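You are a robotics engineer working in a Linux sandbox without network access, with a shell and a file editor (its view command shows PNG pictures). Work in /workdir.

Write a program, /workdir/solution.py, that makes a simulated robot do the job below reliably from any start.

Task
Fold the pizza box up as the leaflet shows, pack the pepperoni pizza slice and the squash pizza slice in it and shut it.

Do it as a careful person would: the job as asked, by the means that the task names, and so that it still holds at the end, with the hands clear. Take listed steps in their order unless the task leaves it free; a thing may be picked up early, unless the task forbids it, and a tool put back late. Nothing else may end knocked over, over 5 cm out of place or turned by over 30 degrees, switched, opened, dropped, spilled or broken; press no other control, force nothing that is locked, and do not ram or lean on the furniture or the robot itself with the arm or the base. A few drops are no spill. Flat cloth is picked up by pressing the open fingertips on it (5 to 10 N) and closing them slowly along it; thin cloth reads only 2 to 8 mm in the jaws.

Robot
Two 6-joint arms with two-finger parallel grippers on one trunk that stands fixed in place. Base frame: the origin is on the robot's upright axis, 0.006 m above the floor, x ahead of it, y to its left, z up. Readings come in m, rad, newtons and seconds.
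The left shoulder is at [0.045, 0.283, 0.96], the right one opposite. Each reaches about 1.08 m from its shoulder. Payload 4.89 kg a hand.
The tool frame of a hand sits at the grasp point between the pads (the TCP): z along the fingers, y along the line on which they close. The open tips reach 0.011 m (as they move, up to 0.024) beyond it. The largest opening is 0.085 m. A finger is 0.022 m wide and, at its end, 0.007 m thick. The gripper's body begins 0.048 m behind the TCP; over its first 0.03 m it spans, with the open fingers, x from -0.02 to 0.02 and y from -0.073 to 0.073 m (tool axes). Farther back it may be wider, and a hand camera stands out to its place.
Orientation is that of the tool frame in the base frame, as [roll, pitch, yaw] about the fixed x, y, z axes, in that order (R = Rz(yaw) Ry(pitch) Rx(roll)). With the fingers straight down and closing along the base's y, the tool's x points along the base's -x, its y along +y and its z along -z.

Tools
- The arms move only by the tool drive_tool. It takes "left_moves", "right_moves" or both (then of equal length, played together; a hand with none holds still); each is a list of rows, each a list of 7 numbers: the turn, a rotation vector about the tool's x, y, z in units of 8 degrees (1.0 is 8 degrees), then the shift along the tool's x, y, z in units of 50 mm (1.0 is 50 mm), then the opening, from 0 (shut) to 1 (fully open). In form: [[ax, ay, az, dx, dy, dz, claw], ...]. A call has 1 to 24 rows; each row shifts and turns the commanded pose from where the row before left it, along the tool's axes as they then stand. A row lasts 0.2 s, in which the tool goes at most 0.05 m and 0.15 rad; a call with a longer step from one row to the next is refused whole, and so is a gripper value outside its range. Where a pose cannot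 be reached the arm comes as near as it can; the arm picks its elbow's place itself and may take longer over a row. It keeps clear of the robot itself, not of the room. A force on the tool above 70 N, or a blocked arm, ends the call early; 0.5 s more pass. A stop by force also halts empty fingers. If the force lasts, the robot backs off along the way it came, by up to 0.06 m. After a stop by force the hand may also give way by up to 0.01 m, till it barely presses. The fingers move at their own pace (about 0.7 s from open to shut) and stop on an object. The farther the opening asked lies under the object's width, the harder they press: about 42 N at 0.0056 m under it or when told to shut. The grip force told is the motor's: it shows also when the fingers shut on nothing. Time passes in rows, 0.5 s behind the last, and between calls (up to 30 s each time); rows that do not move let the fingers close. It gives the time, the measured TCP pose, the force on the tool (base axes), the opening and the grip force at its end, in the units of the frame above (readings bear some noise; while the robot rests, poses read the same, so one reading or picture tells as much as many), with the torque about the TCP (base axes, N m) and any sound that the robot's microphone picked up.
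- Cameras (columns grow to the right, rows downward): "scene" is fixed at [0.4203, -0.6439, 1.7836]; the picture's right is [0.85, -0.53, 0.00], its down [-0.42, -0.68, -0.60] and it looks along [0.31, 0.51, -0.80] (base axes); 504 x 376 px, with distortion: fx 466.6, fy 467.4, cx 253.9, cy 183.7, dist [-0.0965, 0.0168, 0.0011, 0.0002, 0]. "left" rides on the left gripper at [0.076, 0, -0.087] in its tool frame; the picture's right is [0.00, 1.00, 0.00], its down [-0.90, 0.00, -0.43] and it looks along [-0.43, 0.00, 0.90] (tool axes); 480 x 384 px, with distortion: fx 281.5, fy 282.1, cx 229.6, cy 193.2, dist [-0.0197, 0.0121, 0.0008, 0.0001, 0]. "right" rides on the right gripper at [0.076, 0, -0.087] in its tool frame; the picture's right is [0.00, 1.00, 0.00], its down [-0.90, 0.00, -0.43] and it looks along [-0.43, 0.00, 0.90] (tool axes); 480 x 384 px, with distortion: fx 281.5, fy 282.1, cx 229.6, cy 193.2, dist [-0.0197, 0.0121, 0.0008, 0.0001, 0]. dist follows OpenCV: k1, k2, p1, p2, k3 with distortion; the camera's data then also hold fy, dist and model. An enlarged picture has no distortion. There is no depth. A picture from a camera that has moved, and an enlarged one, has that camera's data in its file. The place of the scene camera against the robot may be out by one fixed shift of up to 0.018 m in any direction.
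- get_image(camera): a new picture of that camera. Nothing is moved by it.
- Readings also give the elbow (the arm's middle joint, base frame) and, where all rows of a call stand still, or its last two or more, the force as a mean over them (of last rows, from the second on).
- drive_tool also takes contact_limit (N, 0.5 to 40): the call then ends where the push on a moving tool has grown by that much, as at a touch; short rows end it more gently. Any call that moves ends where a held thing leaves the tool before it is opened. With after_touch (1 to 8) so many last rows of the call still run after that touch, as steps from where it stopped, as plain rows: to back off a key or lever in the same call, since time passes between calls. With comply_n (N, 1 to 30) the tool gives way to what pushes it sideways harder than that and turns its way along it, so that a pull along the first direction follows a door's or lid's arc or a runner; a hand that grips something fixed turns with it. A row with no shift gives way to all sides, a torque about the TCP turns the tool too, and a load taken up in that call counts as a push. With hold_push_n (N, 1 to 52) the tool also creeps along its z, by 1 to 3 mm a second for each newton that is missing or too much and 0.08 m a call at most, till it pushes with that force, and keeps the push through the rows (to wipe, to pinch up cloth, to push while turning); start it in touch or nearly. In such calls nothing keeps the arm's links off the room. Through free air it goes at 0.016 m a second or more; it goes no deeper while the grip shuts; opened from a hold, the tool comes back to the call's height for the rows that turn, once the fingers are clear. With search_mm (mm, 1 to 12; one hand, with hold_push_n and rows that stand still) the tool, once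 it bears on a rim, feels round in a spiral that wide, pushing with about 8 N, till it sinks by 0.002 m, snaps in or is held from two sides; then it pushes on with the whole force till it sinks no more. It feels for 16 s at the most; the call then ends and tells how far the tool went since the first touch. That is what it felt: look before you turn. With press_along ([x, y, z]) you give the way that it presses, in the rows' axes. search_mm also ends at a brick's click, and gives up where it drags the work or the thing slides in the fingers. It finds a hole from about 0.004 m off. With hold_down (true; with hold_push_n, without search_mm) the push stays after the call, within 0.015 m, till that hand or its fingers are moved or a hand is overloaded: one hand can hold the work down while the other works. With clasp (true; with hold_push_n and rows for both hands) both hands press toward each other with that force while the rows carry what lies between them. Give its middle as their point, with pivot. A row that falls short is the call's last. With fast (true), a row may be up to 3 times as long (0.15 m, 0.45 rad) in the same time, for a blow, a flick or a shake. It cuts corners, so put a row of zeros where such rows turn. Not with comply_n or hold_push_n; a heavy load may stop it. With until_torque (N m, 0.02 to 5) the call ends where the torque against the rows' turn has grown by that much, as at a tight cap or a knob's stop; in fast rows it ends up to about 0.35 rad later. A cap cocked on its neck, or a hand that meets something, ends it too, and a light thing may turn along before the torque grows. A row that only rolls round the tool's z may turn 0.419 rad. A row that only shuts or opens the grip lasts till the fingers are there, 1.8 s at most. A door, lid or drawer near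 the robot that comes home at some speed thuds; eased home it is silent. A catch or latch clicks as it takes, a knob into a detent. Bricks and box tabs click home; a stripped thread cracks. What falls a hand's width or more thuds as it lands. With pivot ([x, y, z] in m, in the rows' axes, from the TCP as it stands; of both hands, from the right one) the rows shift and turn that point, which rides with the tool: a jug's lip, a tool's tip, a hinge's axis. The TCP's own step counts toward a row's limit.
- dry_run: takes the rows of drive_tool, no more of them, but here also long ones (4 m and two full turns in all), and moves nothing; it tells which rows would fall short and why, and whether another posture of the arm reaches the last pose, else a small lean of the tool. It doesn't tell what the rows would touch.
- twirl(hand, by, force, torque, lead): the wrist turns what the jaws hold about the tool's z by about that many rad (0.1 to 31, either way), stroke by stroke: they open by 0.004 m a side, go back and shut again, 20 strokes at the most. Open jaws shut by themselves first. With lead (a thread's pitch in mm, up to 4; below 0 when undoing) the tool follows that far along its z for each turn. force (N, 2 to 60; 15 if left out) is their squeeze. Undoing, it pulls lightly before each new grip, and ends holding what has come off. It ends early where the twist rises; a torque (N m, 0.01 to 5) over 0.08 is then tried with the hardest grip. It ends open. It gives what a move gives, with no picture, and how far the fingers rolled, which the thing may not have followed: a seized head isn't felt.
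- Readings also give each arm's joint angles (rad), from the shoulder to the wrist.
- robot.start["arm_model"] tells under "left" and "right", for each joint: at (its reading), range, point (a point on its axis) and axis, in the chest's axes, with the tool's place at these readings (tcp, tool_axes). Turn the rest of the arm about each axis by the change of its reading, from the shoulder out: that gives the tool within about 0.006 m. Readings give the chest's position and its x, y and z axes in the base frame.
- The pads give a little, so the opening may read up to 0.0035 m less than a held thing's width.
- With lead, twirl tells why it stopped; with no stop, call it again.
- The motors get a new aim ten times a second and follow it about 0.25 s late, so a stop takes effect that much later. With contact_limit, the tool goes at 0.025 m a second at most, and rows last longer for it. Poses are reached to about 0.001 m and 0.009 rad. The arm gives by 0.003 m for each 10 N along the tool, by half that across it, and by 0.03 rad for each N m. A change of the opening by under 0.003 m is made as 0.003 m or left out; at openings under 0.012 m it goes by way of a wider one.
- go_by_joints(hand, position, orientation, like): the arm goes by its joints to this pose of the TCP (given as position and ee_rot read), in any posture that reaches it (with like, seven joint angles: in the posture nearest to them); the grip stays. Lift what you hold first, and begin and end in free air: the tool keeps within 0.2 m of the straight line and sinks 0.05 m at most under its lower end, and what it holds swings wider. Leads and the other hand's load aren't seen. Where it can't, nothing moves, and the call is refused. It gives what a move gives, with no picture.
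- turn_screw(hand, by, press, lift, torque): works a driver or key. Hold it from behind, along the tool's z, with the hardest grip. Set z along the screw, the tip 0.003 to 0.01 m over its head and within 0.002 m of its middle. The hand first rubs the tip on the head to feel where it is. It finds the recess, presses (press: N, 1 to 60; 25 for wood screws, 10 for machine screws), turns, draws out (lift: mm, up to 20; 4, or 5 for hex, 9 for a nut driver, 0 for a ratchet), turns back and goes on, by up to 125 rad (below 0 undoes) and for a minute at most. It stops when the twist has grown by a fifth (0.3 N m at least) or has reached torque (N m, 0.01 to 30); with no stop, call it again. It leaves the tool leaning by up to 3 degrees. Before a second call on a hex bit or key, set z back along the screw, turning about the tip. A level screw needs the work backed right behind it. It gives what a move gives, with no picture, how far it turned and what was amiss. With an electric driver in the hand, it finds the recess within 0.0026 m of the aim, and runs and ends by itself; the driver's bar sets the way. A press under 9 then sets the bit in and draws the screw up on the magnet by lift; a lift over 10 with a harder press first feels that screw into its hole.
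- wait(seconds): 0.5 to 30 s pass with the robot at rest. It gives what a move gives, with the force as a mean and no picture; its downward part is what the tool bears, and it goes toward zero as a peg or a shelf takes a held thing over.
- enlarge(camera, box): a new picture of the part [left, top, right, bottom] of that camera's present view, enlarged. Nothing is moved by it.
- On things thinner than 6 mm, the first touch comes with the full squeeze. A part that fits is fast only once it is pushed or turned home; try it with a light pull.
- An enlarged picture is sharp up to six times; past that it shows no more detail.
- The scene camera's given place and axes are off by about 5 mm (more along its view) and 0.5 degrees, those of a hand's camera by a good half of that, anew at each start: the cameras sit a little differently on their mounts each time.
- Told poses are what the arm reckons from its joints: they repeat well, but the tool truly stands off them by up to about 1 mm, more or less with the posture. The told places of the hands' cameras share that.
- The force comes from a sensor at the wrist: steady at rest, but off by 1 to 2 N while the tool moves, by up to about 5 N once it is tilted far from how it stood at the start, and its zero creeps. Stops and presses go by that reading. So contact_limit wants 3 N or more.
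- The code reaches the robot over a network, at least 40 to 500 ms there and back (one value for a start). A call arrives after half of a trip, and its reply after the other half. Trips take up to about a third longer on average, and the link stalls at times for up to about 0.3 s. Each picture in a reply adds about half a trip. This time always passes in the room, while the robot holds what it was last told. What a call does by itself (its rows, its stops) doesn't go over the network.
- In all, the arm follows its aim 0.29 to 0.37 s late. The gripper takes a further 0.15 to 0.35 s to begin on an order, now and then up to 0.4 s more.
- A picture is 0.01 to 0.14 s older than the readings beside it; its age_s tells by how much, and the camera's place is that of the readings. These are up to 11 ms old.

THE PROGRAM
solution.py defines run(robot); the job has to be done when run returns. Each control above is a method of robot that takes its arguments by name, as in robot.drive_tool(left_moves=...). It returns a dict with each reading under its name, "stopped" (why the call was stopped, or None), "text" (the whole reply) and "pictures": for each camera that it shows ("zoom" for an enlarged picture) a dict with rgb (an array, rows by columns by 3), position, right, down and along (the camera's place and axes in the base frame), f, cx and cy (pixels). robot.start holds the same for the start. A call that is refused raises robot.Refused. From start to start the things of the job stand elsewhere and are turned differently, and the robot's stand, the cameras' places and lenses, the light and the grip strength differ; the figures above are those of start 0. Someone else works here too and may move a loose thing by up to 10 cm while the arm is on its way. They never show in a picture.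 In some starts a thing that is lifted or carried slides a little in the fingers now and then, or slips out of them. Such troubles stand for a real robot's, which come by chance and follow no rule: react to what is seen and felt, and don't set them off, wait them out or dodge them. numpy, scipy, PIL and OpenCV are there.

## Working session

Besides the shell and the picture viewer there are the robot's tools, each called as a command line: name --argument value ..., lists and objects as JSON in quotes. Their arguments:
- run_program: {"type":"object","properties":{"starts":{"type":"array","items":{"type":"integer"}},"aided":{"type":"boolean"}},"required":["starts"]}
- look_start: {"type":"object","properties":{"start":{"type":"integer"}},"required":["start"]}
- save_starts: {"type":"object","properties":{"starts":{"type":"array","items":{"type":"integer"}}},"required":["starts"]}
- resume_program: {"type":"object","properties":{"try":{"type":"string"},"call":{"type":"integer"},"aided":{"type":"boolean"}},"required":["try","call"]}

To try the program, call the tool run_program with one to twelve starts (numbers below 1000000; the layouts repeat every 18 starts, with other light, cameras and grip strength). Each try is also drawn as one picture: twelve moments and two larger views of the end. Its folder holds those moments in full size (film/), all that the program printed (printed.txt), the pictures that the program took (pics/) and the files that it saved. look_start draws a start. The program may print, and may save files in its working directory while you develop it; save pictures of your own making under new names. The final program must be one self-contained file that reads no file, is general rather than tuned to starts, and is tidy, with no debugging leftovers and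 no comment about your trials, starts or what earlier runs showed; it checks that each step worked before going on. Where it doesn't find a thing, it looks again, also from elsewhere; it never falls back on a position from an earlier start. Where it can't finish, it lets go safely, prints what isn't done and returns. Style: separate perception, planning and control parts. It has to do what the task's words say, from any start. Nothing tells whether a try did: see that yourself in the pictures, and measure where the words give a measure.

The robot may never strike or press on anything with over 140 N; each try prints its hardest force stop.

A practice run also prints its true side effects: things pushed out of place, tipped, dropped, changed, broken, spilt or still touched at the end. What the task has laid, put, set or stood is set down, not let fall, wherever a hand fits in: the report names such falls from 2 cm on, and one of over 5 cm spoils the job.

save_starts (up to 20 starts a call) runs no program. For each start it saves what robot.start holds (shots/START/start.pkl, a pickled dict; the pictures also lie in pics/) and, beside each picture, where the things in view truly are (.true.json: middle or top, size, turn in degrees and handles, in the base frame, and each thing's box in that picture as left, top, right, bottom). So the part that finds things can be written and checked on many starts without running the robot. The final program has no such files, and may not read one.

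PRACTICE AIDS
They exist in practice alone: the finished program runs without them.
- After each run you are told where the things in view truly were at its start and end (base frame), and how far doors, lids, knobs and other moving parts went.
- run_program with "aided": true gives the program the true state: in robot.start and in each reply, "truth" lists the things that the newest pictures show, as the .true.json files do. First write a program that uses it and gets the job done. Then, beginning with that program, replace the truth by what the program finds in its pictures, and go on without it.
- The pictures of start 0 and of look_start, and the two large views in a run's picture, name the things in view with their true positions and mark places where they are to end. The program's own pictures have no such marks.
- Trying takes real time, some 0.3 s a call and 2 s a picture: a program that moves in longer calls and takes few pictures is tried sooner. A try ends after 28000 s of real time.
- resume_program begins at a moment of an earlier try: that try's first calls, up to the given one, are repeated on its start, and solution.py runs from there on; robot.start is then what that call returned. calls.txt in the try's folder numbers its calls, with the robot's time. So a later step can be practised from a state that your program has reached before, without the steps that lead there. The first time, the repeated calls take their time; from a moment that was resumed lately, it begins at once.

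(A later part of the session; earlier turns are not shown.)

```bash
cd /workdir && sed -n 1,420p solution.py
```

```text
"""Folds a pizza box, packs two slices in it and shuts it.

Flat card cannot be picked off a table, so the blank is first slid out over the table's near
edge, where a finger gets under its flaps. Card springs back, so each crease is folded well
past a right angle and held there. Lengths are in mm, angles in degrees, forces in N.
"""
from collections import namedtuple
from contextlib import suppress
from functools import partial

import cv2
import numpy as np
from scipy import ndimage
from scipy.optimize import least_squares
from scipy.spatial.transform import Rotation
from scipy.stats import siegelslopes

# ======================================================================== geometry

X, Y, Z = np.eye(3)
Pose = namedtuple("Pose", "p R gap")  # TCP, tool axes, opening of the jaws

MAX_GAP = 85.0
TIP = 24.0  # shut fingertips beyond the TCP
PAD_HALF = 11.0  # half a finger's width
TIP_RADIUS = 12.5  # the shut fingers, seen along the tool's x, are a rod with a round end


def vec(*v):
    return np.array(v, float)


def unit(v):
    return np.asarray(v, float) / np.linalg.norm(v)


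def sin(a):
    return np.sin(np.radians(a))


def cos(a):
    return np.cos(np.radians(a))


def heading(v):
    return float(np.degrees(np.arctan2(v[1], v[0])))


def wrap(a, period=360.0):
    return (a + period / 2) % period - period / 2


def rot(axis, angle):
    return cv2.Rodrigues(unit(axis) * np.radians(angle))[0]


def tool(fingers, camera):
    """Tool axes with the fingers along one direction and the camera toward another."""
    z = unit(fingers)
    x = unit(camera - z * (camera @ z))
    return np.column_stack([x, np.cross(z, x), z])


def tip_reach(gap):
    """How far the fingertips stand beyond the TCP at this opening."""
    return TIP - 0.8 * (57 - np.sqrt(57 ** 2 - (gap / 2 - 2.7) ** 2))


def tip_on(point, R, gap=0.0):
    """The pose that puts the lowest part of the fingertips on a point."""
    down = np.sign(np.round(R.T @ -Z, 3))
    return Pose(point - R @ vec(PAD_HALF * down[0], (6.5 + gap / 2) * down[1], tip_reach(gap)), R, gap)


def shifted(pose, by):
    return pose._replace(p=pose.p + by)


class Place:
    """A level frame in the room. With handed = -1 it is mirrored: its y runs to the right."""

    def __init__(self, origin, yaw, handed=1):
        self.origin, self.yaw, self.handed = np.array(origin, float), yaw, handed
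        self.mirror = np.diag([1.0, handed, 1.0])
        self.axes = rot(Z, yaw) @ self.mirror

    def point(self, p):
        return self.origin + np.asarray(p, float) @ self.axes.T

    def local(self, p):
        return (p - self.origin) @ self.axes

    def pose(self, pose):
        return Pose(self.point(pose.p), self.axes @ pose.R @ self.mirror, pose.gap)

    def local_pose(self, pose):
        return Pose(self.local(pose.p), self.axes.T @ pose.R @ self.mirror, pose.gap)

    def moved(self, dx=0.0, dy=0.0, dyaw=0.0, dz=0.0, about=None):
        origin = self.origin if about is None else about + rot(Z, dyaw) @ (self.origin - about)
        return Place(origin + vec(dx, dy, dz), self.yaw + dyaw, self.handed)


# The box in its own frame: origin in the middle of the base, y toward the lid, x away from
# the robot. `side` is NEAR or FAR, `end` is FRONT or BACK.
NEAR, FAR = FRONT, BACK = -1, 1
CARD = 3.0
SIDE_X, SIDE_H = 86.5, 48.5
EAR_Y = 88.2
WALL_Y, WALL_H, WALL_TOP = 91.5, 48.0, 7.0
LID_Y, LID_L = WALL_Y + WALL_H, 173.3
FLAP_Y = LID_Y + LID_L
WING_X, WING_H = 82.1, 39.0

SIDE = {NEAR: "near side", FAR: "far side"}
WING = {NEAR: "near wing", FAR: "far wing"}
EAR = {(NEAR, FRONT): "near front ear", (FAR, FRONT): "far front ear",
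       (NEAR, BACK): "near back ear", (FAR, BACK): "far back ear"}

Panel = namedtuple("Panel", "parent hinge axis outline")


def blank_panels():
    """The panels of the flat blank, each after the one that it hangs on.

    The box can rock on its back crease, so the angles of the base and the back wall are those against the table.
    """
    def across(parent, *half):
        outline = [(x, y, 0) for x, y in half] + [(-x, y, 0) for x, y in half[::-1]]
        return Panel(parent, half[0][1] * Y, np.sign(half[0][1]) * X, np.array(outline, float))

    def beside(parent, side, axis, *outline):
        points = np.array([(side * x, y, 0) for x, y in outline], float)
        return Panel(parent, points[0], axis, points)

    panels = {
        "base": across(None, (SIDE_X, WALL_Y), (SIDE_X, -WALL_Y))._replace(axis=-X),
        "front wall": across("base", (88, -WALL_Y), (88, -LID_Y)),
        "wall top": across("front wall", (84, -LID_Y), (84, -LID_Y - WALL_TOP)),
        "inner wall": across("wall top", (84, -LID_Y - WALL_TOP), (84, -193)),
        "back wall": across(None, (86, WALL_Y), (86, LID_Y)),
        "lid": across("back wall", (WING_X, LID_Y), (WING_X, FLAP_Y)),
        "flap": across("lid", (76, FLAP_Y), (65, 351.5)),
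    }
    for side in (NEAR, FAR):
        panels[SIDE[side]] = beside("base", side, -side * Y,
                                    (SIDE_X, -EAR_Y), (135, -EAR_Y), (135, EAR_Y), (SIDE_X, EAR_Y))
        panels[WING[side]] = beside("lid", side, -side * Y, (WING_X, 146), (92, 148), (104, 160),
                                    (121, 188), (121, 290), (WING_X, 305))
        for end, tip in ((FRONT, 147), (BACK, 142)):
            outline = (89, EAR_Y), (133, EAR_Y), (133, tip - 20), (122, tip), (89, tip)
            panels[EAR[side, end]] = beside(SIDE[side], side, end * X, *[(x, end * y) for x, y in outline])
    return panels


def crease_at(name, start, stop):
    """The panel that swings about this edge of the named one; None for a cut edge."""
    for other, panel in PANELS.items():
        if name in (other, panel.parent) and not np.cross([start, stop] - panel.hinge, panel.axis).any():
            return other
    return None


PANELS = blank_panels()
CREASES = {name: [crease_at(name, *edge) for edge in zip(panel.outline, np.roll(panel.outline, -1, 0))]
           for name, panel in PANELS.items()}

Slab = namedtuple("Slab", "outline normal thickness plainness")  # a convex plate, and how well each edge shows

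SLICE_SIZE = (122.0, 51.0)
SLICE = [Slab(np.array([(x * SLICE_SIZE[0] / 2, y * SLICE_SIZE[1] / 2, 8.5)
                        for x, y in ((-1, -1), (1, -1), (1, 1), (-1, 1))]), Z, 17.0, np.ones(4))]


def box_shape(folds):
    """The panels of the box with their creases folded by these angles."""
    frames, shape = {None: (np.eye(3), np.zeros(3))}, []
    for name, panel in PANELS.items():
        R, shift = frames[panel.parent]
        turned = R @ rot(panel.axis, folds[name])
        frames[name] = turned, shift + (R - turned) @ panel.hinge
        plainness = vec(*[0.4 * sin(folds[crease]) ** 2 if crease else 1 for crease in CREASES[name]])
        shape.append(Slab(panel.outline @ turned.T + frames[name][1], turned[:, 2], CARD, plainness))
    return shape

# ======================================================================== perception
# A shape is found by laying it over the picture: it should cover the pixels of its colour,
# and its edges should lie on edges.


def ramp(values, zero, one):
    return np.clip((values - zero) / (one - zero), 0, 1)


def sample(image, pixels):
    """The image at these pixels; 0 outside it."""
    at = np.float32(pixels)
    return cv2.remap(image, at if at.ndim == 3 else at[None], None, cv2.INTER_LINEAR).reshape(
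        at.shape[:-1] + image.shape[2:])


def gripper_hulls(pose):
    """Corners of convex bodies that enclose a gripper and its camera."""
    def body(*sections):
        return pose.p + np.array([(x, y, z) for z, xs, ys in sections for x in xs for y in ys]) @ pose.R.T

    half, tip = pose.gap / 2, tip_reach(pose.gap)
    hulls = [body((-60, (-42, 42), (-45, 45)), (-260, (-50, 50), (-50, 50))),
             body((-70, (0, 100), (-28, 28)), (-130, (0, 110), (-28, 28)))]
    for s in (-1, 1):
        hulls += [body((tip + 1, (-13, 13), (s * (half - 2), s * (half + 14))),
                       (tip - 45, (-13, 13), (s * (half - 2), s * (half + 15)))),
                  body((tip - 37, (-21, 21), (s * (half - 3), s * (half + 30))),
                       (-64, (-24, 24), (0, s * (66 + 0.3 * half))))]
    return hulls


class Camera:
    """What is learnt about a hand's camera: its shift and turn against the told place, and its colour cast."""

    def __init__(self):
        self.mount, self.cast = np.zeros(6), None


class View:
    """A picture of a hand's camera, as lightness and two colour ratios in which the table is neutral."""

    def __init__(self, picture, camera, own, other):
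        self.picture, self.camera = picture, camera
        self.remount(camera.mount)
        rgb = cv2.GaussianBlur(np.float32(picture["rgb"]), (0, 0), 0.7)
        r, g, b = cv2.split(np.log(rgb + 6))
        self.clear = 1 - self.cover(gripper_hulls(own)[2:] + gripper_hulls(other)) / np.float32(255)
        grey = (abs(r - g - 0.04) < 0.1) & (abs(g - b - 0.04) < 0.1) & (rgb.max(2) < 250) & (g * self.clear > 4.6)
        if camera.cast is None and grey.mean() > 0.05:
            camera.cast = float(np.median((r - g)[grey])), float(np.median((g - b)[grey]))
        cast = camera.cast or (0.04, 0.04)
        self.light, self.red, self.yellow = g, r - g - cast[0], g - b - cast[1]
        channels = cv2.merge([self.light, 2.5 * self.red, 1.5 * self.yellow])
        dx, dy = (cv2.Sobel(channels, -1, i, 1 - i) / 8 for i in (1, 0))
        self.edges = cv2.merge([(dx * dx).sum(2), (dx * dy).sum(2), (dy * dy).sum(2), self.clear])

    def remount(self, mount):
        told = np.array([self.picture[axis] for axis in ("right", "down", "along")])
        self.eye = 1000 * np.array(self.picture["position"]) + mount[:3] @ told
        self.axes = Rotation.from_rotvec(mount[3:], degrees=True).as_matrix() @ told

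    def project(self, points):
        cam, d = self.picture, (points - self.eye) @ self.axes.T
        x, y = np.moveaxis(d[..., :2] / np.maximum(d[..., 2:], 10), -1, 0)
        k1, k2, p1, p2, _ = cam["dist"]
        r2 = np.minimum(x * x + y * y, 1.5)
        swell = 1 + k1 * r2 + k2 * r2 * r2 + 2 * p1 * y + 2 * p2 * x
        return np.stack([cam["cx"] + cam["f"] * (x * swell + p2 * r2),
                         cam["cy"] + cam["fy"] * (y * swell + p1 * r2)], -1)

    def cover(self, bodies):
        """The pixels that convex bodies cover, as 255."""
        image = np.zeros(self.picture["rgb"].shape[:2], np.uint8)
        for corners in bodies:
            cv2.fillConvexPoly(image, cv2.convexHull(np.int32(16 * self.project(corners))), 255, shift=4)
        return image

    def table(self):
        return ramp(np.maximum(abs(self.red), abs(self.yellow)), 0.14, 0.07) * ramp(self.light, 4.1, 4.4)

    def card(self):
        tan = ramp(self.red - 0.8 * self.yellow, 0.03, -0.01) * ramp(self.red, 0.06, 0.1)
        return (2 * tan * ramp(self.yellow, 0.09, 0.15) * ramp(self.yellow, 0.46, 0.32) - 1) * self.clear

    def pepperoni(self):
        return ramp(self.red - self.yellow, 0.08, 0.16) * ramp(self.red, 0.12, 0.18) * self.clear

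    def pizza(self, height):
        """Cheese, which is yellower than wood or at least than the sauce on it, crust and pepperoni."""
        def closed(image, mm):
            size = 2 * int(mm / 2 * scale) + 1
            return cv2.morphologyEx(image, cv2.MORPH_CLOSE, cv2.getStructuringElement(cv2.MORPH_ELLIPSE, (size, size)))

        scale = self.picture["f"] / (self.eye[2] - height)
        red, yellow, spots = (cv2.GaussianBlur(image, (0, 0), max(1, scale))
                              for image in (self.red, self.yellow, self.pepperoni()))
        ruddy = (red - 0.58 * yellow) * self.clear
        cheese = np.maximum(ramp(ruddy, -0.04, -0.08), ramp(closed(ruddy, 25) - ruddy, 0.03, 0.05) * (ruddy < 0.01))
        crust = ramp(yellow, 0.52, 0.6) * ramp(ruddy, 0.1, 0.05)
        baked = np.maximum(cheese * ramp(yellow, 0.18, 0.24), crust) * ramp(self.light, 3.8, 4.1)
        return (1.5 * closed(np.maximum(baked * self.clear, spots), 11) - 0.5) * self.clear


def corners(place, shape):
    return [place.point(np.vstack([s.outline + k * s.thickness * s.normal for k in (-0.5, 0.5)])) for s in shape]


def edge_points(view, place, shape, count=14):
    """Points on the edges of a shape, the edges' normals in the picture, and how many pixels of them show."""
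    eye, steps = place.local(view.eye), (np.arange(count)[:, None, None] + 0.5) / count
    points, tangents, shares, outwards = [], [], [], []
    for outline, normal, thickness, plainness in shape:
        sides = np.roll(outline, -1, 0) - outline
        out = sides @ np.cross(np.eye(3), normal)
        out *= np.sign(out[0] @ (outline[0] - outline[2])) / np.linalg.norm(out, axis=1, keepdims=True)
        middle = outline + steps * sides
        facing = np.sign(normal @ (eye - outline[0])) * normal * thickness / 2
        points += [middle + facing, middle - facing]
        tangents += [sides / count] * 2
        seen = ((eye - middle) * out).sum(2) / np.linalg.norm(eye - middle, axis=2)
        shares += [plainness * np.ones_like(seen), plainness * np.maximum(seen, 0)]
        outwards.append(out)
    points, tangents, shares = np.hstack(points), np.vstack(tangents), np.hstack(shares)
    rays = eye - points
    for (outline, normal, *_), out in zip(shape, outwards):
        far = (outline[0] - points) @ normal / (rays @ normal + 1e-9)
        inside = ((points + far[..., None] * rays) @ out.T < (outline * out).sum(1)).all(2)
        shares[inside & (far > 0)] = 0
    along = view.project(place.point(points + tangents)) - view.project(place.point(points))
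    length = np.linalg.norm(along, axis=2) + 1e-9
    shown = shares > 0
    return place.point(points[shown]), (along[..., ::-1] * (1, -1) / length[..., None])[shown], (shares * length)[shown]


def edge_strength(view, pixels, normals):
    """Positive on an edge of the picture that has this normal, negative on plain ground, 0 out of sight."""
    xx, xy, yy, clear = np.moveaxis(sample(view.edges, pixels), -1, 0)
    nx, ny = normals.T
    slope = np.sqrt(np.maximum(xx * nx * nx + 2 * xy * nx * ny + yy * ny * ny, 0))
    return clear * (slope / (slope + 0.12) - 0.25)


def agreement(view, colour, place, shape):
    points, normals, lengths = edge_points(view, place, shape)
    covered = view.cover(corners(place, shape))
    return (cv2.mean(colour, covered)[0] * cv2.countNonZero(covered) / 8
            + lengths @ edge_strength(view, view.project(points), normals))


def climb(score, start, steps):
    """Pattern search for the best score."""
    best, top = np.array(start, float), score(start)
    for scale in (4, 2, 1, 0.4):
        for _ in range(2):
            for move in np.diag(steps) * scale:
                for way in (move, -move):
                    before = top
                    while (value := score(best + way)) > top:
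                        best, top = best + way, value
                    if top > before:
                        break
    return best


def level_grid(centre, reach, cell):
    x, y = np.meshgrid(*[np.arange(-(reach // cell), reach // cell + 1) * cell] * 2)
    return centre + np.stack([x, y, 0 * x], -1)


def search(colour, stencil, turns):
    """Where and how turned a stencil best covers a colour and leaves its surroundings free of it, in cells."""
    rim = cv2.dilate(stencil, np.ones((9, 9), np.uint8)) - stencil
    half, best = len(stencil) // 2, (-np.inf,)
    colour = np.pad(colour, half)
    for turn in turns:
        spun = cv2.warpAffine(stencil - rim, cv2.getRotationMatrix2D((half, half), -float(turn), 1), stencil.shape)
        _, value, _, spot = cv2.minMaxLoc(cv2.matchTemplate(colour, spun, cv2.TM_CCORR))
        best = max(best, (value, *spot, turn))
    return vec(*best[1:3]) + half - len(colour) // 2, best[3]


def search_box(views, box, folds, reach, turns):
    cell = 4
    floor = level_grid(box.origin, reach + 380, cell)
    card = sum(sample(view.card(), view.project(floor)) for view in views)
    stencil, eye = np.zeros((191, 191), np.float32), views[0].eye - box.origin
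    for body in corners(box, box_shape(folds)):
        rays = body - views[0].eye
        shadow = eye[:2] - rays[:, :2] * eye[2] / rays[:, 2:]
        cv2.fillConvexPoly(stencil, cv2.convexHull(np.int32(np.round(shadow / cell + 95))), 1)
    shift, turn = search(np.clip(card, -1, 1), stencil, turns)
    return box.moved(*shift * cell, turn)


def fit_box(view, box, folds, creases):
    """Settles the box, the bend of its back crease and the angles of these creases, from a guess that is near."""
    def score(state):
        return agreement(view, card, state[0], box_shape(state[1]))

    def settled(angles, free):
        def state(v):
            place = box.moved(*v[:2])
            for turn, y in zip(v[2:5], (0, -120, 120)):
                place = place.moved(dyaw=turn, about=middle + y * box.axes[:, 1])
            return place, {**angles, **dict(zip(free, v[5:]))}

        start = [0] * 5 + [angles[name] for name in free]
        return state(climb(lambda v: score(state(v)), start, [1, 1, 0.5, 0.3, 0.3] + [1.5] * len(free)))

    def scanned(name):
        angles = folds[name], *range(-80 if name in EAR.values() else 0, 130, 4)
        return max(({**folds, name: a} for a in angles),
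                   key=lambda tried: score((box, tried)) - min(abs(tried[name] - folds[name]) / 3, 15))

    card = view.card()
    points, _, lengths = edge_points(view, box, box_shape(folds))
    middle = np.average(points, 0, lengths * sample(view.clear, view.project(points)) + 1e-6)
    for name in creases:
        if PANELS[name].hinge[0] == 0:
            folds = scanned(name)
    raised = max("base", "back wall", key=folds.get)
    bends = {max(folds[raised] + more, 0.5) for more in (-3, -1.5, 0, 1.5, 3)} if folds[raised] else {0.0}
    box, folds = max((settled({**folds, raised: bend}, []) for bend in bends), key=score)
    for name in creases:
        folds = scanned(name)
    return settled(folds, creases)


def outline_share(view, colour, place, shape):
    """The share of the shape's outline that has the colour within and not without."""
    covered, square = view.cover(corners(place, shape)), np.ones((3, 3), np.uint8)
    within, without = (abs(np.float32(step(covered, square, iterations=6)) - step(covered, square, iterations=2))
                       * view.clear / 255 for step in (cv2.erode, cv2.dilate))
    return min((within * (colour > -0.3)).sum() / (within.sum() + 100),
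```

run_program --starts '[306,327,348,368,388,407,427,446]'

```text
start 306: the program ran to its end; ended at 763 s after 270 calls; force stops 0; side effects: none; picture: runs/056_start306/film.png
truly, at the start (base frame, m): pizza box middle [0.807, 0.09, 0.744], turned 10.0 degrees; pepperoni pizza slice middle [0.863, -0.338, 0.762], turned 22.0 degrees; pizza box inside top [0.807, 0.092, 0.745], turned 10.0 degrees; squash pizza slice middle [0.831, -0.243, 0.762], turned 15.0 degrees; serving board middle [0.847, -0.29, 0.747], turned 18.0 degrees; pizza box left lid wing middle [0.668, 0.299, 0.744], turned to 0.0 degrees (shut 90.0, open 0.0); pizza box left back ear middle [0.679, 0.184, 0.744], turned to 0.0 degrees (shut 90.0, open 0.0); pizza box left side middle [0.698, 0.071, 0.744], turned to 0.0 degrees (shut 90.0, open 0.0); pizza box lid middle [0.768, 0.313, 0.744], turned to 0.0 degrees (shut 90.0, open 0.0); pizza box back wall middle [0.787, 0.204, 0.744], turned to -0.0 degrees (shut 90.0, open 0.0); pizza box left front ear middle [0.719, -0.045, 0.744], turned to -0.0 degrees (shut 90.0, open 0.0); pizza box inner wall middle [0.837, -0.077, 0.744], turned to 0.0 degrees (shut 90.0, open 0.0); pizza box lid flap middle [0.75, 0.417, 0.744], turned to 0.0 degrees (shut 90.0, open 0.0); pizza box wall top middle [0.832, -0.051, 0.744], turned to -0.0 degrees (shut 90.0, open 0.0)
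truly, at the end (base frame, m): pizza box middle [0.675, 0.076, 0.744], turned 5.0 degrees; pizza box inside top [0.675, 0.078, 0.745], turned 5.0 degrees; pizza box lid middle [0.675, 0.083, 0.792], turned to 92.6 degrees (shut 90.0, open 0.0); pizza box wall top middle [0.683, -0.012, 0.792], turned to 91.1 degrees (shut 90.0, open 0.0); pizza box left lid wing middle [0.595, 0.073, 0.773], turned to 94.5 degrees (shut 90.0, open 0.0); pizza box lid flap middle [0.682, -0.004, 0.772], turned to 87.0 degrees (shut 90.0, open 0.0); pizza box right lid wing middle [0.756, 0.087, 0.773], turned to 92.5 degrees (shut 90.0, open 0.0); pizza box left side middle [0.59, 0.069, 0.768], turned to 91.6 degrees (shut 90.0, open 0.0); pizza box inner wall middle [0.682, -0.008, 0.768], turned to 88.0 degrees (shut 90.0, open 0.0); pizza box right side middle [0.761, 0.083, 0.768], turned to 91.5 degrees (shut 90.0, open 0.0); pizza box back wall middle [0.668, 0.168, 0.768], turned to 87.4 degrees (shut 90.0, open 0.0); pizza box front wall middle [0.683, -0.016, 0.768], turned to 89.4 degrees (shut 90.0, open 0.0); pizza box left back ear middle [0.609, 0.159, 0.767], turned to 89.5 degrees (shut 90.0, open 0.0)
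truly, parts that move: pizza box left lid wing turns from 90 (shut) to 0 (open) degrees: 0 at the start, 0 to 160.7 on the way, 94.5 at the end; pizza box left back ear turns from 90 (shut) to 0 (open) degrees: 0 at the start, -69.6 to 159 on the way, 89.5 at the end; pizza box left side turns from 90 (shut) to 0 (open) degrees: 0 at the start, 0 to 158.1 on the way, 91.6 at the end; pizza box lid turns from 90 (shut) to 0 (open) degrees: 0 at the start, -8 to 92.9 on the way, 92.6 at the end; pizza box back wall turns from 90 (shut) to 0 (open) degrees: -0 at the start, -0 to 90.6 on the way, 87.4 at the end; pizza box left front ear turns from 90 (shut) to 0 (open) degrees: -0 at the start, -69.6 to 148.7 on the way, 89.6 at the end; pizza box inner wall turns from 90 (shut) to 0 (open) degrees: 0 at the start, -3 to 108 on the way, 88 at the end; pizza box lid flap turns from 90 (shut) to 0 (open) degrees: 0 at the start, 0 to 133 on the way, 87 at the end
The box is folded, packed and shut.

start 327: the program ran to its end; ended at 677 s after 273 calls; force stops 0; side effects: none; picture: runs/056_start327/film.png
truly, at the start (base frame, m): pizza box middle [0.782, -0.147, 0.738], turned -16.0 degrees; pepperoni pizza slice middle [0.764, -0.524, 0.756], turned -103.0 degrees; pizza box inside top [0.782, -0.145, 0.74], turned -16.0 degrees; squash pizza slice middle [0.86, -0.552, 0.756], turned -110.0 degrees; pizza box left back ear middle [0.706, -0.006, 0.738], turned to 0.0 degrees (shut 90.0, open 0.0); pizza box left side middle [0.675, -0.117, 0.738], turned to 0.0 degrees (shut 90.0, open 0.0); pizza box left lid wing middle [0.747, 0.101, 0.738], turned to 0.0 degrees (shut 90.0, open 0.0); pizza box left front ear middle [0.644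, -0.23, 0.738], turned to -0.0 degrees (shut 90.0, open 0.0); pizza box back wall middle [0.813, -0.035, 0.738], turned to -0.0 degrees (shut 90.0, open 0.0); pizza box lid middle [0.843, 0.071, 0.738], turned to 0.0 degrees (shut 90.0, open 0.0); pizza box front wall middle [0.751, -0.258, 0.738], turned to -0.0 degrees (shut 90.0, open 0.0); pizza box wall top middle [0.743, -0.285, 0.738], turned to -0.0 degrees (shut 90.0, open 0.0); pizza box inner wall middle [0.736, -0.311, 0.738], turned to 0.0 degrees (shut 90.0, open 0.0)
truly, at the end (base frame, m): pizza box middle [0.742, -0.058, 0.738], turned -5.0 degrees; pizza box inside top [0.742, -0.057, 0.74], turned -5.0 degrees; pizza box lid middle [0.743, -0.051, 0.786], turned to 92.4 degrees (shut 90.0, open 0.0); pizza box wall top middle [0.735, -0.147, 0.786], turned to 92.8 degrees (shut 90.0, open 0.0); pizza box left lid wing middle [0.662, -0.048, 0.768], turned to 93.2 degrees (shut 90.0, open 0.0); pizza box lid flap middle [0.736, -0.138, 0.767], turned to 87.2 degrees (shut 90.0, open 0.0); pizza box right lid wing middle [0.823, -0.061, 0.768], turned to 94.6 degrees (shut 90.0, open 0.0); pizza box left side middle [0.657, -0.052, 0.762], turned to 91.6 degrees (shut 90.0, open 0.0); pizza box inner wall middle [0.736, -0.143, 0.762], turned to 86.3 degrees (shut 90.0, open 0.0); pizza box front wall middle [0.735, -0.15, 0.762], turned to 89.4 degrees (shut 90.0, open 0.0); pizza box right side middle [0.828, -0.065, 0.762], turned to 91.5 degrees (shut 90.0, open 0.0); pizza box back wall middle [0.75, 0.034, 0.762], turned to 87.4 degrees (shut 90.0, open 0.0); pizza box left back ear middle [0.691, 0.034, 0.761], turned to 89.5 degrees (shut 90.0, open 0.0); pizza box leaflet middle [1.122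, -0.067, 0.869], turned -98.0 degrees
truly, parts that move: pizza box left back ear turns from 90 (shut) to 0 (open) degrees: 0 at the start, -71.4 to 155.6 on the way, 89.5 at the end; pizza box left side turns from 90 (shut) to 0 (open) degrees: 0 at the start, 0 to 158.6 on the way, 91.6 at the end; pizza box left lid wing turns from 90 (shut) to 0 (open) degrees: 0 at the start, 0 to 159.4 on the way, 93.2 at the end; pizza box left front ear turns from 90 (shut) to 0 (open) degrees: -0 at the start, -71.5 to 146 on the way, 89.6 at the end; pizza box back wall turns from 90 (shut) to 0 (open) degrees: -0 at the start, -0 to 90.6 on the way, 87.4 at the end; pizza box lid turns from 90 (shut) to 0 (open) degrees: 0 at the start, -7.8 to 93 on the way, 92.4 at the end; pizza box front wall turns from 90 (shut) to 0 (open) degrees: -0 at the start, -0 to 90.6 on the way, 89.4 at the end; pizza box wall top turns from 90 (shut) to 0 (open) degrees: -0 at the start, -4.7 to 97.7 on the way, 92.8 at the end
The box is folded, packed and shut.

start 348: the program ran to its end; ended at 710 s after 285 calls; force stops 0; side effects: none; picture: runs/056_start348/film.png
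truly, at the start (base frame, m): pizza box middle [0.752, 0.1, 0.742], turned -1.0 degrees; pepperoni pizza slice middle [0.839, -0.316, 0.761], turned 46.0 degrees; pizza box inside top [0.752, 0.102, 0.744], turned -1.0 degrees; squash pizza slice middle [0.771, -0.242, 0.761], turned 39.0 degrees; serving board middle [0.805, -0.279, 0.746], turned 42.0 degrees; pizza box left back ear middle [0.643, 0.217, 0.742], turned to 0.0 degrees (shut 90.0, open 0.0); pizza box left lid wing middle [0.654, 0.331, 0.742], turned to 0.0 degrees (shut 90.0, open 0.0); pizza box left side middle [0.641, 0.102, 0.742], turned to 0.0 degrees (shut 90.0, open 0.0); pizza box back wall middle [0.753, 0.216, 0.742], turned to -0.0 degrees (shut 90.0, open 0.0); pizza box lid middle [0.755, 0.327, 0.742], turned to 0.0 degrees (shut 90.0, open 0.0); pizza box right back ear middle [0.864, 0.214, 0.742], turned to 0.0 degrees (shut 90.0, open 0.0); pizza box lid flap middle [0.756, 0.432, 0.742], turned to 0.0 degrees (shut 90.0, open 0.0); pizza box left front ear middle [0.64, -0.016, 0.742], turned to -0.0 degrees (shut 90.0, open 0.0); pizza box inner wall middle [0.749, -0.07, 0.742], turned to 0.0 degrees (shut 90.0, open 0.0); pizza box right lid wing middle [0.855, 0.328, 0.742], turned to 0.0 degrees (shut 90.0, open 0.0); pizza box right side middle [0.862, 0.099, 0.742], turned to 0.0 degrees (shut 90.0, open 0.0)
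truly, at the end (base frame, m): pizza box middle [0.682, 0.087, 0.742], turned 3.0 degrees; pizza box inside top [0.682, 0.089, 0.744], turned 3.0 degrees; pizza box lid middle [0.682, 0.094, 0.791], turned to 92.3 degrees (shut 90.0, open 0.0); pizza box wall top middle [0.686, -0.001, 0.79], turned to 92.3 degrees (shut 90.0, open 0.0); pizza box left lid wing middle [0.602, 0.087, 0.772], turned to 94.4 degrees (shut 90.0, open 0.0); pizza box lid flap middle [0.686, 0.007, 0.771], turned to 87.3 degrees (shut 90.0, open 0.0); pizza box right lid wing middle [0.763, 0.095, 0.772], turned to 94.2 degrees (shut 90.0, open 0.0); pizza box left side middle [0.597, 0.083, 0.766], turned to 91.6 degrees (shut 90.0, open 0.0); pizza box inner wall middle [0.686, 0.003, 0.766], turned to 86.9 degrees (shut 90.0, open 0.0); pizza box right side middle [0.768, 0.091, 0.766], turned to 91.4 degrees (shut 90.0, open 0.0); pizza box front wall middle [0.686, -0.004, 0.766], turned to 89.4 degrees (shut 90.0, open 0.0); pizza box back wall middle [0.678, 0.18, 0.766], turned to 87.4 degrees (shut 90.0, open 0.0); pizza box left back ear middle [0.619, 0.172, 0.765], turned to 91.1 degrees (shut 90.0, open 0.0)
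truly, parts that move: pizza box left back ear turns from 90 (shut) to 0 (open) degrees: 0 at the start, -69.9 to 162.5 on the way, 91.1 at the end; pizza box left lid wing turns from 90 (shut) to 0 (open) degrees: 0 at the start, 0 to 161.4 on the way, 94.4 at the end; pizza box left side turns from 90 (shut) to 0 (open) degrees: 0 at the start, 0 to 158.2 on the way, 91.6 at the end; pizza box back wall turns from 90 (shut) to 0 (open) degrees: -0 at the start, -0 to 90.7 on the way, 87.4 at the end; pizza box lid turns from 90 (shut) to 0 (open) degrees: 0 at the start, -7.7 to 92.8 on the way, 92.3 at the end; pizza box right back ear turns from 90 (shut) to 0 (open) degrees: 0 at the start, -74.5 to 165.3 on the way, 91.2 at the end; pizza box lid flap turns from 90 (shut) to 0 (open) degrees: 0 at the start, 0 to 135.3 on the way, 87.3 at the end; pizza box left front ear turns from 90 (shut) to 0 (open) degrees: -0 at the start, -70 to 146.1 on the way, 89.6 at the end
The box is folded, packed and shut.

start 368: the program ran to its end; ended at 696 s after 299 calls; force stops 0; side effects: none; picture: runs/056_start368/film.png
truly, at the start (base frame, m): pizza box middle [0.808, -0.02, 0.737], turned -6.0 degrees; pepperoni pizza slice middle [0.927, -0.413, 0.755], turned 24.0 degrees; pizza box inside top [0.808, -0.018, 0.738], turned -6.0 degrees; squash pizza slice middle [0.893, -0.319, 0.755], turned 17.0 degrees; pizza box left back ear middle [0.711, 0.107, 0.737], turned to 0.0 degrees (shut 90.0, open 0.0); pizza box left side middle [0.698, -0.008, 0.737], turned to 0.0 degrees (shut 90.0, open 0.0); pizza box left lid wing middle [0.734, 0.219, 0.737], turned to 0.0 degrees (shut 90.0, open 0.0); pizza box back wall middle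 [0.821, 0.095, 0.737], turned to -0.0 degrees (shut 90.0, open 0.0); pizza box left front ear middle [0.685, -0.124, 0.737], turned to -0.0 degrees (shut 90.0, open 0.0); pizza box lid middle [0.834, 0.205, 0.737], turned to 0.0 degrees (shut 90.0, open 0.0); pizza box front wall middle [0.795, -0.135, 0.737], turned to -0.0 degrees (shut 90.0, open 0.0); pizza box wall top middle [0.792, -0.162, 0.737], turned to -0.0 degrees (shut 90.0, open 0.0); pizza box right back ear middle [0.931, 0.082, 0.737], turned to 0.0 degrees (shut 90.0, open 0.0); pizza box lid flap middle [0.846, 0.31, 0.737], turned to 0.0 degrees (shut 90.0, open 0.0); pizza box right side middle [0.918, -0.032, 0.737], turned to 0.0 degrees (shut 90.0, open 0.0); pizza box inner wall middle [0.789, -0.189, 0.737], turned to 0.0 degrees (shut 90.0, open 0.0)
truly, at the end (base frame, m): pizza box middle [0.714, -0.028, 0.737], turned 2.0 degrees; pizza box inside top [0.714, -0.026, 0.738], turned 2.0 degrees; pizza box lid middle [0.714, -0.02, 0.785], turned to 92.6 degrees (shut 90.0, open 0.0); pizza box wall top middle [0.718, -0.116, 0.785], turned to 90.9 degrees (shut 90.0, open 0.0); pizza box left lid wing middle [0.634, -0.027, 0.766], turned to 95.1 degrees (shut 90.0, open 0.0); pizza box lid flap middle [0.718, -0.108, 0.765], turned to 87.0 degrees (shut 90.0, open 0.0); pizza box right lid wing middle [0.794, -0.02, 0.766], turned to 95.6 degrees (shut 90.0, open 0.0); pizza box left side middle [0.629, -0.031, 0.761], turned to 91.6 degrees (shut 90.0, open 0.0); pizza box inner wall middle [0.718, -0.112, 0.761], turned to 88.3 degrees (shut 90.0, open 0.0); pizza box right side middle [0.8, -0.024, 0.761], turned to 91.5 degrees (shut 90.0, open 0.0); pizza box front wall middle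 [0.718, -0.119, 0.761], turned to 89.4 degrees (shut 90.0, open 0.0); pizza box back wall middle [0.71, 0.065, 0.761], turned to 87.4 degrees (shut 90.0, open 0.0); pizza box left back ear middle [0.652, 0.058, 0.76], turned to 89.5 degrees (shut 90.0, open 0.0)
truly, parts that move: pizza box left back ear turns from 90 (shut) to 0 (open) degrees: 0 at the start, -69.8 to 156.6 on the way, 89.5 at the end; pizza box left side turns from 90 (shut) to 0 (open) degrees: 0 at the start, 0 to 158.1 on the way, 91.6 at the end; pizza box left lid wing turns from 90 (shut) to 0 (open) degrees: 0 at the start, 0 to 162 on the way, 95.1 at the end; pizza box back wall turns from 90 (shut) to 0 (open) degrees: -0 at the start, -0 to 90.5 on the way, 87.4 at the end; pizza box left front ear turns from 90 (shut) to 0 (open) degrees: -0 at the start, -69.9 to 146.5 on the way, 89.6 at the end; pizza box lid turns from 90 (shut) to 0 (open) degrees: 0 at the start, -7.5 to 92.8 on the way, 92.6 at the end; pizza box front wall turns from 90 (shut) to 0 (open) degrees: -0 at the start, -0 to 90.6 on the way, 89.4 at the end; pizza box wall top turns from 90 (shut) to 0 (open) degrees: -0 at the start, -0 to 97.8 on the way, 90.9 at the end
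The box is folded, packed and shut.

start 388: the program ran to its end; ended at 641 s after 270 calls; force stops 0; side effects: none; picture: runs/056_start388/film.png
truly, at the start (base frame, m): pizza box middle [0.81, 0.093, 0.749], turned 1.0 degrees; pepperoni pizza slice middle [0.902, -0.273, 0.767], turned 112.0 degrees; pizza box inside top [0.81, 0.095, 0.751], turned 1.0 degrees; squash pizza slice middle [0.807, -0.305, 0.767], turned 105.0 degrees; pizza box left back ear middle [0.697, 0.206, 0.749], turned to 0.0 degrees (shut 90.0, open 0.0); pizza box left side middle [0.699, 0.091, 0.749], turned to 0.0 degrees (shut 90.0, open 0.0); pizza box left lid wing middle [0.704, 0.321, 0.749], turned to 0.0 degrees (shut 90.0, open 0.0); pizza box left front ear middle [0.702, -0.026, 0.749], turned to -0.0 degrees (shut 90.0, open 0.0); pizza box back wall middle [0.807, 0.209, 0.749], turned to -0.0 degrees (shut 90.0, open 0.0)
truly, at the end (base frame, m): pizza box middle [0.701, 0.083, 0.749], turned 4.0 degrees; pizza box inside top [0.7, 0.084, 0.751], turned 4.0 degrees; pizza box lid middle [0.7, 0.09, 0.797], turned to 92.4 degrees (shut 90.0, open 0.0); pizza box wall top middle [0.707, -0.006, 0.797], turned to 90.9 degrees (shut 90.0, open 0.0); pizza box left lid wing middle [0.62, 0.081, 0.779], turned to 95.9 degrees (shut 90.0, open 0.0); pizza box lid flap middle [0.706, 0.003, 0.778], turned to 87.2 degrees (shut 90.0, open 0.0); pizza box right lid wing middle [0.78, 0.093, 0.779], turned to 95.2 degrees (shut 90.0, open 0.0); pizza box left side middle [0.615, 0.076, 0.773], turned to 91.6 degrees (shut 90.0, open 0.0); pizza box inner wall middle [0.707, -0.002, 0.773], turned to 88.3 degrees (shut 90.0, open 0.0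); pizza box right side middle [0.786, 0.089, 0.773], turned to 91.4 degrees (shut 90.0, open 0.0); pizza box front wall middle [0.707, -0.009, 0.773], turned to 89.4 degrees (shut 90.0, open 0.0); pizza box back wall middle [0.694, 0.175, 0.773], turned to 87.4 degrees (shut 90.0, open 0.0); pizza box left back ear middle [0.635, 0.166, 0.772], turned to 89.8 degrees (shut 90.0, open 0.0); pizza box leaflet middle [1.079, 0.214, 0.88], turned -85.0 degrees
truly, parts that move: pizza box left back ear turns from 90 (shut) to 0 (open) degrees: 0 at the start, -70.7 to 161 on the way, 89.8 at the end; pizza box left side turns from 90 (shut) to 0 (open) degrees: 0 at the start, 0 to 158.4 on the way, 91.6 at the end; pizza box left lid wing turns from 90 (shut) to 0 (open) degrees: 0 at the start, 0 to 163.4 on the way, 95.9 at the end; pizza box left front ear turns from 90 (shut) to 0 (open) degrees: -0 at the start, -70.7 to 146.7 on the way, 89.6 at the end; pizza box back wall turns from 90 (shut) to 0 (open) degrees: -0 at the start, -0 to 90.6 on the way, 87.4 at the end; pizza box inner wall turns from 90 (shut) to 0 (open) degrees: 0 at the start, -4.7 to 108.8 on the way, 88.3 at the end; pizza box lid turns from 90 (shut) to 0 (open) degrees: 0 at the start, -8.4 to 92.8 on the way, 92.4 at the end; pizza box wall top turns from 90 (shut) to 0 (open) degrees: -0 at the start, -6 to 97.9 on the way, 90.9 at the end
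The box is folded, packed and shut.

start 407: the program ran to its end; ended at 667 s after 273 calls; force stops 0; side effects: none; picture: runs/056_start407/film.png
truly, at the start (base frame, m): pizza box middle [0.82, -0.015, 0.734], turned 21.0 degrees; pepperoni pizza slice middle [0.89, -0.448, 0.753], turned -21.0 degrees; pizza box inside top [0.82, -0.014, 0.736], turned 21.0 degrees; squash pizza slice middle [0.933, -0.358, 0.753], turned -28.0 degrees; pizza box left lid wing middle [0.644, 0.163, 0.734], turned to 0.0 degrees (shut 90.0, open 0.0); pizza box left back ear middle [0.676, 0.053, 0.734], turned to 0.0 degrees (shut 90.0, open 0.0); pizza box lid middle [0.74, 0.196, 0.734], turned to 0.0 degrees (shut 90.0, open 0.0); pizza box back wall middle [0.779, 0.093, 0.734], turned to -0.0 degrees (shut 90.0, open 0.0); pizza box left side middle [0.717, -0.055, 0.734], turned to 0.0 degrees (shut 90.0, open 0.0); pizza box lid flap middle [0.702, 0.295, 0.734], turned to 0.0 degrees (shut 90.0, open 0.0); pizza box right lid wing middle [0.833, 0.235, 0.734], turned to 0.0 degrees (shut 90.0, open 0.0); serving board middle [0.911, -0.403, 0.738], turned -25.0 degrees; pizza box right back ear middle [0.883, 0.132, 0.734], turned to 0.0 degrees (shut 90.0, open 0.0); pizza box left front ear middle [0.759, -0.165, 0.734], turned to -0.0 degrees (shut 90.0, open 0.0); pizza box right side middle [0.924, 0.024, 0.734], turned to 0.0 degrees (shut 90.0, open 0.0); pizza box inner wall middle [0.881, -0.174, 0.734], turned to 0.0 degrees (shut 90.0, open 0.0)
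truly, at the end (base frame, m): pizza box middle [0.748, -0.015, 0.734], turned -1.0 degrees; pizza box inside top [0.748, -0.014, 0.736], turned -1.0 degrees; pizza box lid middle [0.748, -0.008, 0.783], turned to 92.4 degrees (shut 90.0, open 0.0); pizza box wall top middle [0.746, -0.104, 0.782], turned to 92.0 degrees (shut 90.0, open 0.0); pizza box left lid wing middle [0.668, -0.01, 0.764], turned to 94.7 degrees (shut 90.0, open 0.0); pizza box lid flap middle [0.746, -0.096, 0.763], turned to 87.2 degrees (shut 90.0, open 0.0); pizza box right lid wing middle [0.829, -0.013, 0.764], turned to 94.7 degrees (shut 90.0, open 0.0); pizza box left side middle [0.662, -0.013, 0.758], turned to 91.6 degrees (shut 90.0, open 0.0); pizza box inner wall middle [0.746, -0.1, 0.758], turned to 87.2 degrees (shut 90.0, open 0.0); pizza box right side middle [0.834, -0.017, 0.758], turned to 91.5 degrees (shut 90.0, open 0.0); pizza box front wall middle [0.746, -0.107, 0.758], turned to 89.4 degrees (shut 90.0, open 0.0); pizza box back wall middle [0.751, 0.077, 0.758], turned to 87.4 degrees (shut 90.0, open 0.0); pizza box left back ear middle [0.692, 0.074, 0.757], turned to 89.7 degrees (shut 90.0, open 0.0)
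truly, parts that move: pizza box left lid wing turns from 90 (shut) to 0 (open) degrees: 0 at the start, 0 to 161.1 on the way, 94.7 at the end; pizza box left back ear turns from 90 (shut) to 0 (open) degrees: 0 at the start, -72.6 to 160.8 on the way, 89.7 at the end; pizza box lid turns from 90 (shut) to 0 (open) degrees: 0 at the start, -7.8 to 92.8 on the way, 92.4 at the end; pizza box back wall turns from 90 (shut) to 0 (open) degrees: -0 at the start, -0 to 90.6 on the way, 87.4 at the end; pizza box left side turns from 90 (shut) to 0 (open) degrees: 0 at the start, 0 to 159 on the way, 91.6 at the end; pizza box lid flap turns from 90 (shut) to 0 (open) degrees: 0 at the start, 0 to 132.3 on the way, 87.2 at the end; pizza box right lid wing turns from 90 (shut) to 0 (open) degrees: 0 at the start, 0 to 161.2 on the way, 94.7 at the end; pizza box right back ear turns from 90 (shut) to 0 (open) degrees: 0 at the start, -71.6 to 160.6 on the way, 89.9 at the end
The box is folded, packed and shut.

start 427: the program ran to its end; ended at 683 s after 269 calls; force stops 0; side effects: none; picture: runs/056_start427/film.png
truly, at the start (base frame, m): pizza box middle [0.807, 0.051, 0.746], turned -3.0 degrees; pepperoni pizza slice middle [0.829, -0.285, 0.764], turned -115.0 degrees; pizza box inside top [0.807, 0.052, 0.747], turned -3.0 degrees; squash pizza slice middle [0.916, -0.333, 0.764], turned -122.0 degrees; pizza box left back ear middle [0.704, 0.172, 0.746], turned to 0.0 degrees (shut 90.0, open 0.0); pizza box left side middle [0.697, 0.057, 0.746], turned to 0.0 degrees (shut 90.0, open 0.0); pizza box left lid wing middle [0.721, 0.286, 0.746], turned to 0.0 degrees (shut 90.0, open 0.0); pizza box left front ear middle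 [0.69, -0.06, 0.746], turned to -0.0 degrees (shut 90.0, open 0.0); pizza box back wall middle [0.814, 0.166, 0.746], turned to -0.0 degrees (shut 90.0, open 0.0); pizza box lid middle [0.821, 0.276, 0.746], turned to 0.0 degrees (shut 90.0, open 0.0); pizza box front wall middle [0.8, -0.065, 0.746], turned to -0.0 degrees (shut 90.0, open 0.0); pizza box wall top middle [0.799, -0.092, 0.746], turned to -0.0 degrees (shut 90.0, open 0.0)
truly, at the end (base frame, m): pizza box middle [0.682, 0.035, 0.746], turned 6.0 degrees; pizza box inside top [0.682, 0.036, 0.747], turned 6.0 degrees; pizza box lid middle [0.681, 0.042, 0.794], turned to 92.3 degrees (shut 90.0, open 0.0); pizza box wall top middle [0.691, -0.053, 0.794], turned to 93.4 degrees (shut 90.0, open 0.0); pizza box left lid wing middle [0.602, 0.03, 0.776], turned to 95.2 degrees (shut 90.0, open 0.0); pizza box lid flap middle [0.69, -0.045, 0.775], turned to 87.3 degrees (shut 90.0, open 0.0); pizza box right lid wing middle [0.762, 0.047, 0.776], turned to 94.9 degrees (shut 90.0, open 0.0); pizza box left side middle [0.597, 0.026, 0.77], turned to 91.6 degrees (shut 90.0, open 0.0); pizza box inner wall middle [0.691, -0.049, 0.77], turned to 85.7 degrees (shut 90.0, open 0.0); pizza box right side middle [0.767, 0.044, 0.77], turned to 91.4 degrees (shut 90.0, open 0.0); pizza box front wall middle [0.691, -0.057, 0.77], turned to 89.4 degrees (shut 90.0, open 0.0); pizza box back wall middle [0.672, 0.127, 0.77], turned to 87.4 degrees (shut 90.0, open 0.0); pizza box left back ear middle [0.614, 0.116, 0.769], turned to 90.0 degrees (shut 90.0, open 0.0); pizza box leaflet middle [1.066, 0.109, 0.877], turned -84.0 degrees
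truly, parts that move: pizza box left back ear turns from 90 (shut) to 0 (open) degrees: 0 at the start, -70.9 to 159.6 on the way, 90 at the end; pizza box left side turns from 90 (shut) to 0 (open) degrees: 0 at the start, 0 to 158.5 on the way, 91.6 at the end; pizza box left lid wing turns from 90 (shut) to 0 (open) degrees: 0 at the start, 0 to 161.8 on the way, 95.2 at the end; pizza box left front ear turns from 90 (shut) to 0 (open) degrees: -0 at the start, -70.9 to 147.6 on the way, 89.6 at the end; pizza box back wall turns from 90 (shut) to 0 (open) degrees: -0 at the start, -0 to 90.6 on the way, 87.4 at the end; pizza box lid turns from 90 (shut) to 0 (open) degrees: 0 at the start, -8 to 92.9 on the way, 92.3 at the end; pizza box front wall turns from 90 (shut) to 0 (open) degrees: -0 at the start, -0 to 90.6 on the way, 89.4 at the end; pizza box wall top turns from 90 (shut) to 0 (open) degrees: -0 at the start, -5 to 97.9 on the way, 93.4 at the end
The box is folded, packed and shut.

start 446: the program ran to its end; ended at 655 s after 271 calls; force stops 0; side effects: none; picture: runs/056_start446/film.png
truly, at the start (base frame, m): pizza box middle [0.754, -0.02, 0.734], turned 15.0 degrees; pepperoni pizza slice middle [0.866, -0.403, 0.752], turned 78.0 degrees; pizza box inside top [0.753, -0.019, 0.735], turned 15.0 degrees; squash pizza slice middle [0.77, -0.376, 0.752], turned 71.0 degrees; pizza box left back ear middle [0.617, 0.061, 0.734], turned to 0.0 degrees (shut 90.0, open 0.0); pizza box left lid wing middle [0.596, 0.174, 0.734], turned to 0.0 degrees (shut 90.0, open 0.0); pizza box left side middle [0.647, -0.05, 0.734], turned to 0.0 degrees (shut 90.0, open 0.0); pizza box back wall middle [0.723, 0.091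, 0.734], turned to -0.0 degrees (shut 90.0, open 0.0); pizza box lid middle [0.693, 0.198, 0.734], turned to 0.0 degrees (shut 90.0, open 0.0); serving board middle [0.818, -0.389, 0.737], turned 74.0 degrees; pizza box right back ear middle [0.83, 0.12, 0.734], turned to 0.0 degrees (shut 90.0, open 0.0); pizza box left front ear middle [0.679, -0.163, 0.734], turned to -0.0 degrees (shut 90.0, open 0.0); pizza box lid flap middle [0.665, 0.3, 0.734], turned to 0.0 degrees (shut 90.0, open 0.0); pizza box right lid wing middle [0.79, 0.228, 0.734], turned to 0.0 degrees (shut 90.0, open 0.0); pizza box right side middle [0.861, 0.009, 0.734], turned to 0.0 degrees (shut 90.0, open 0.0); pizza box front wall middle [0.785, -0.132, 0.734], turned to -0.0 degrees (shut 90.0, open 0.0)
truly, at the end (base frame, m): pizza box middle [0.69, -0.025, 0.734], turned 0.0 degrees; pizza box inside top [0.69, -0.023, 0.735], turned 0.0 degrees; pizza box lid middle [0.691, -0.018, 0.782], turned to 92.6 degrees (shut 90.0, open 0.0); pizza box wall top middle [0.69, -0.113, 0.782], turned to 91.9 degrees (shut 90.0, open 0.0); pizza box left lid wing middle [0.61, -0.02, 0.763], turned to 94.9 degrees (shut 90.0, open 0.0); pizza box lid flap middle [0.69, -0.105, 0.762], turned to 87.0 degrees (shut 90.0, open 0.0); pizza box right lid wing middle [0.771, -0.021, 0.763], turned to 94.9 degrees (shut 90.0, open 0.0); pizza box left side middle [0.605, -0.024, 0.758], turned to 91.6 degrees (shut 90.0, open 0.0); pizza box inner wall middle [0.69, -0.109, 0.758], turned to 87.2 degrees (shut 90.0, open 0.0); pizza box front wall middle [0.69, -0.116, 0.758], turned to 89.4 degrees (shut 90.0, open 0.0); pizza box right side middle [0.776, -0.025, 0.758], turned to 91.5 degrees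 (shut 90.0, open 0.0); pizza box back wall middle [0.691, 0.068, 0.758], turned to 87.4 degrees (shut 90.0, open 0.0); pizza box left back ear middle [0.632, 0.064, 0.757], turned to 90.4 degrees (shut 90.0, open 0.0)
truly, parts that move: pizza box left back ear turns from 90 (shut) to 0 (open) degrees: 0 at the start, -72.7 to 160.5 on the way, 90.4 at the end; pizza box left lid wing turns from 90 (shut) to 0 (open) degrees: 0 at the start, 0 to 161.3 on the way, 94.9 at the end; pizza box left side turns from 90 (shut) to 0 (open) degrees: 0 at the start, 0 to 159.1 on the way, 91.6 at the end; pizza box back wall turns from 90 (shut) to 0 (open) degrees: -0 at the start, -0 to 90.6 on the way, 87.4 at the end; pizza box lid turns from 90 (shut) to 0 (open) degrees: 0 at the start, -8.7 to 92.8 on the way, 92.6 at the end; pizza box right back ear turns from 90 (shut) to 0 (open) degrees: 0 at the start, -71.9 to 163.8 on the way, 90.6 at the end; pizza box left front ear turns from 90 (shut) to 0 (open) degrees: -0 at the start, -72.8 to 149.7 on the way, 89.6 at the end; pizza box lid flap turns from 90 (shut) to 0 (open) degrees: 0 at the start, 0 to 132.6 on the way, 87 at the end
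The box is folded, packed and shut.
```

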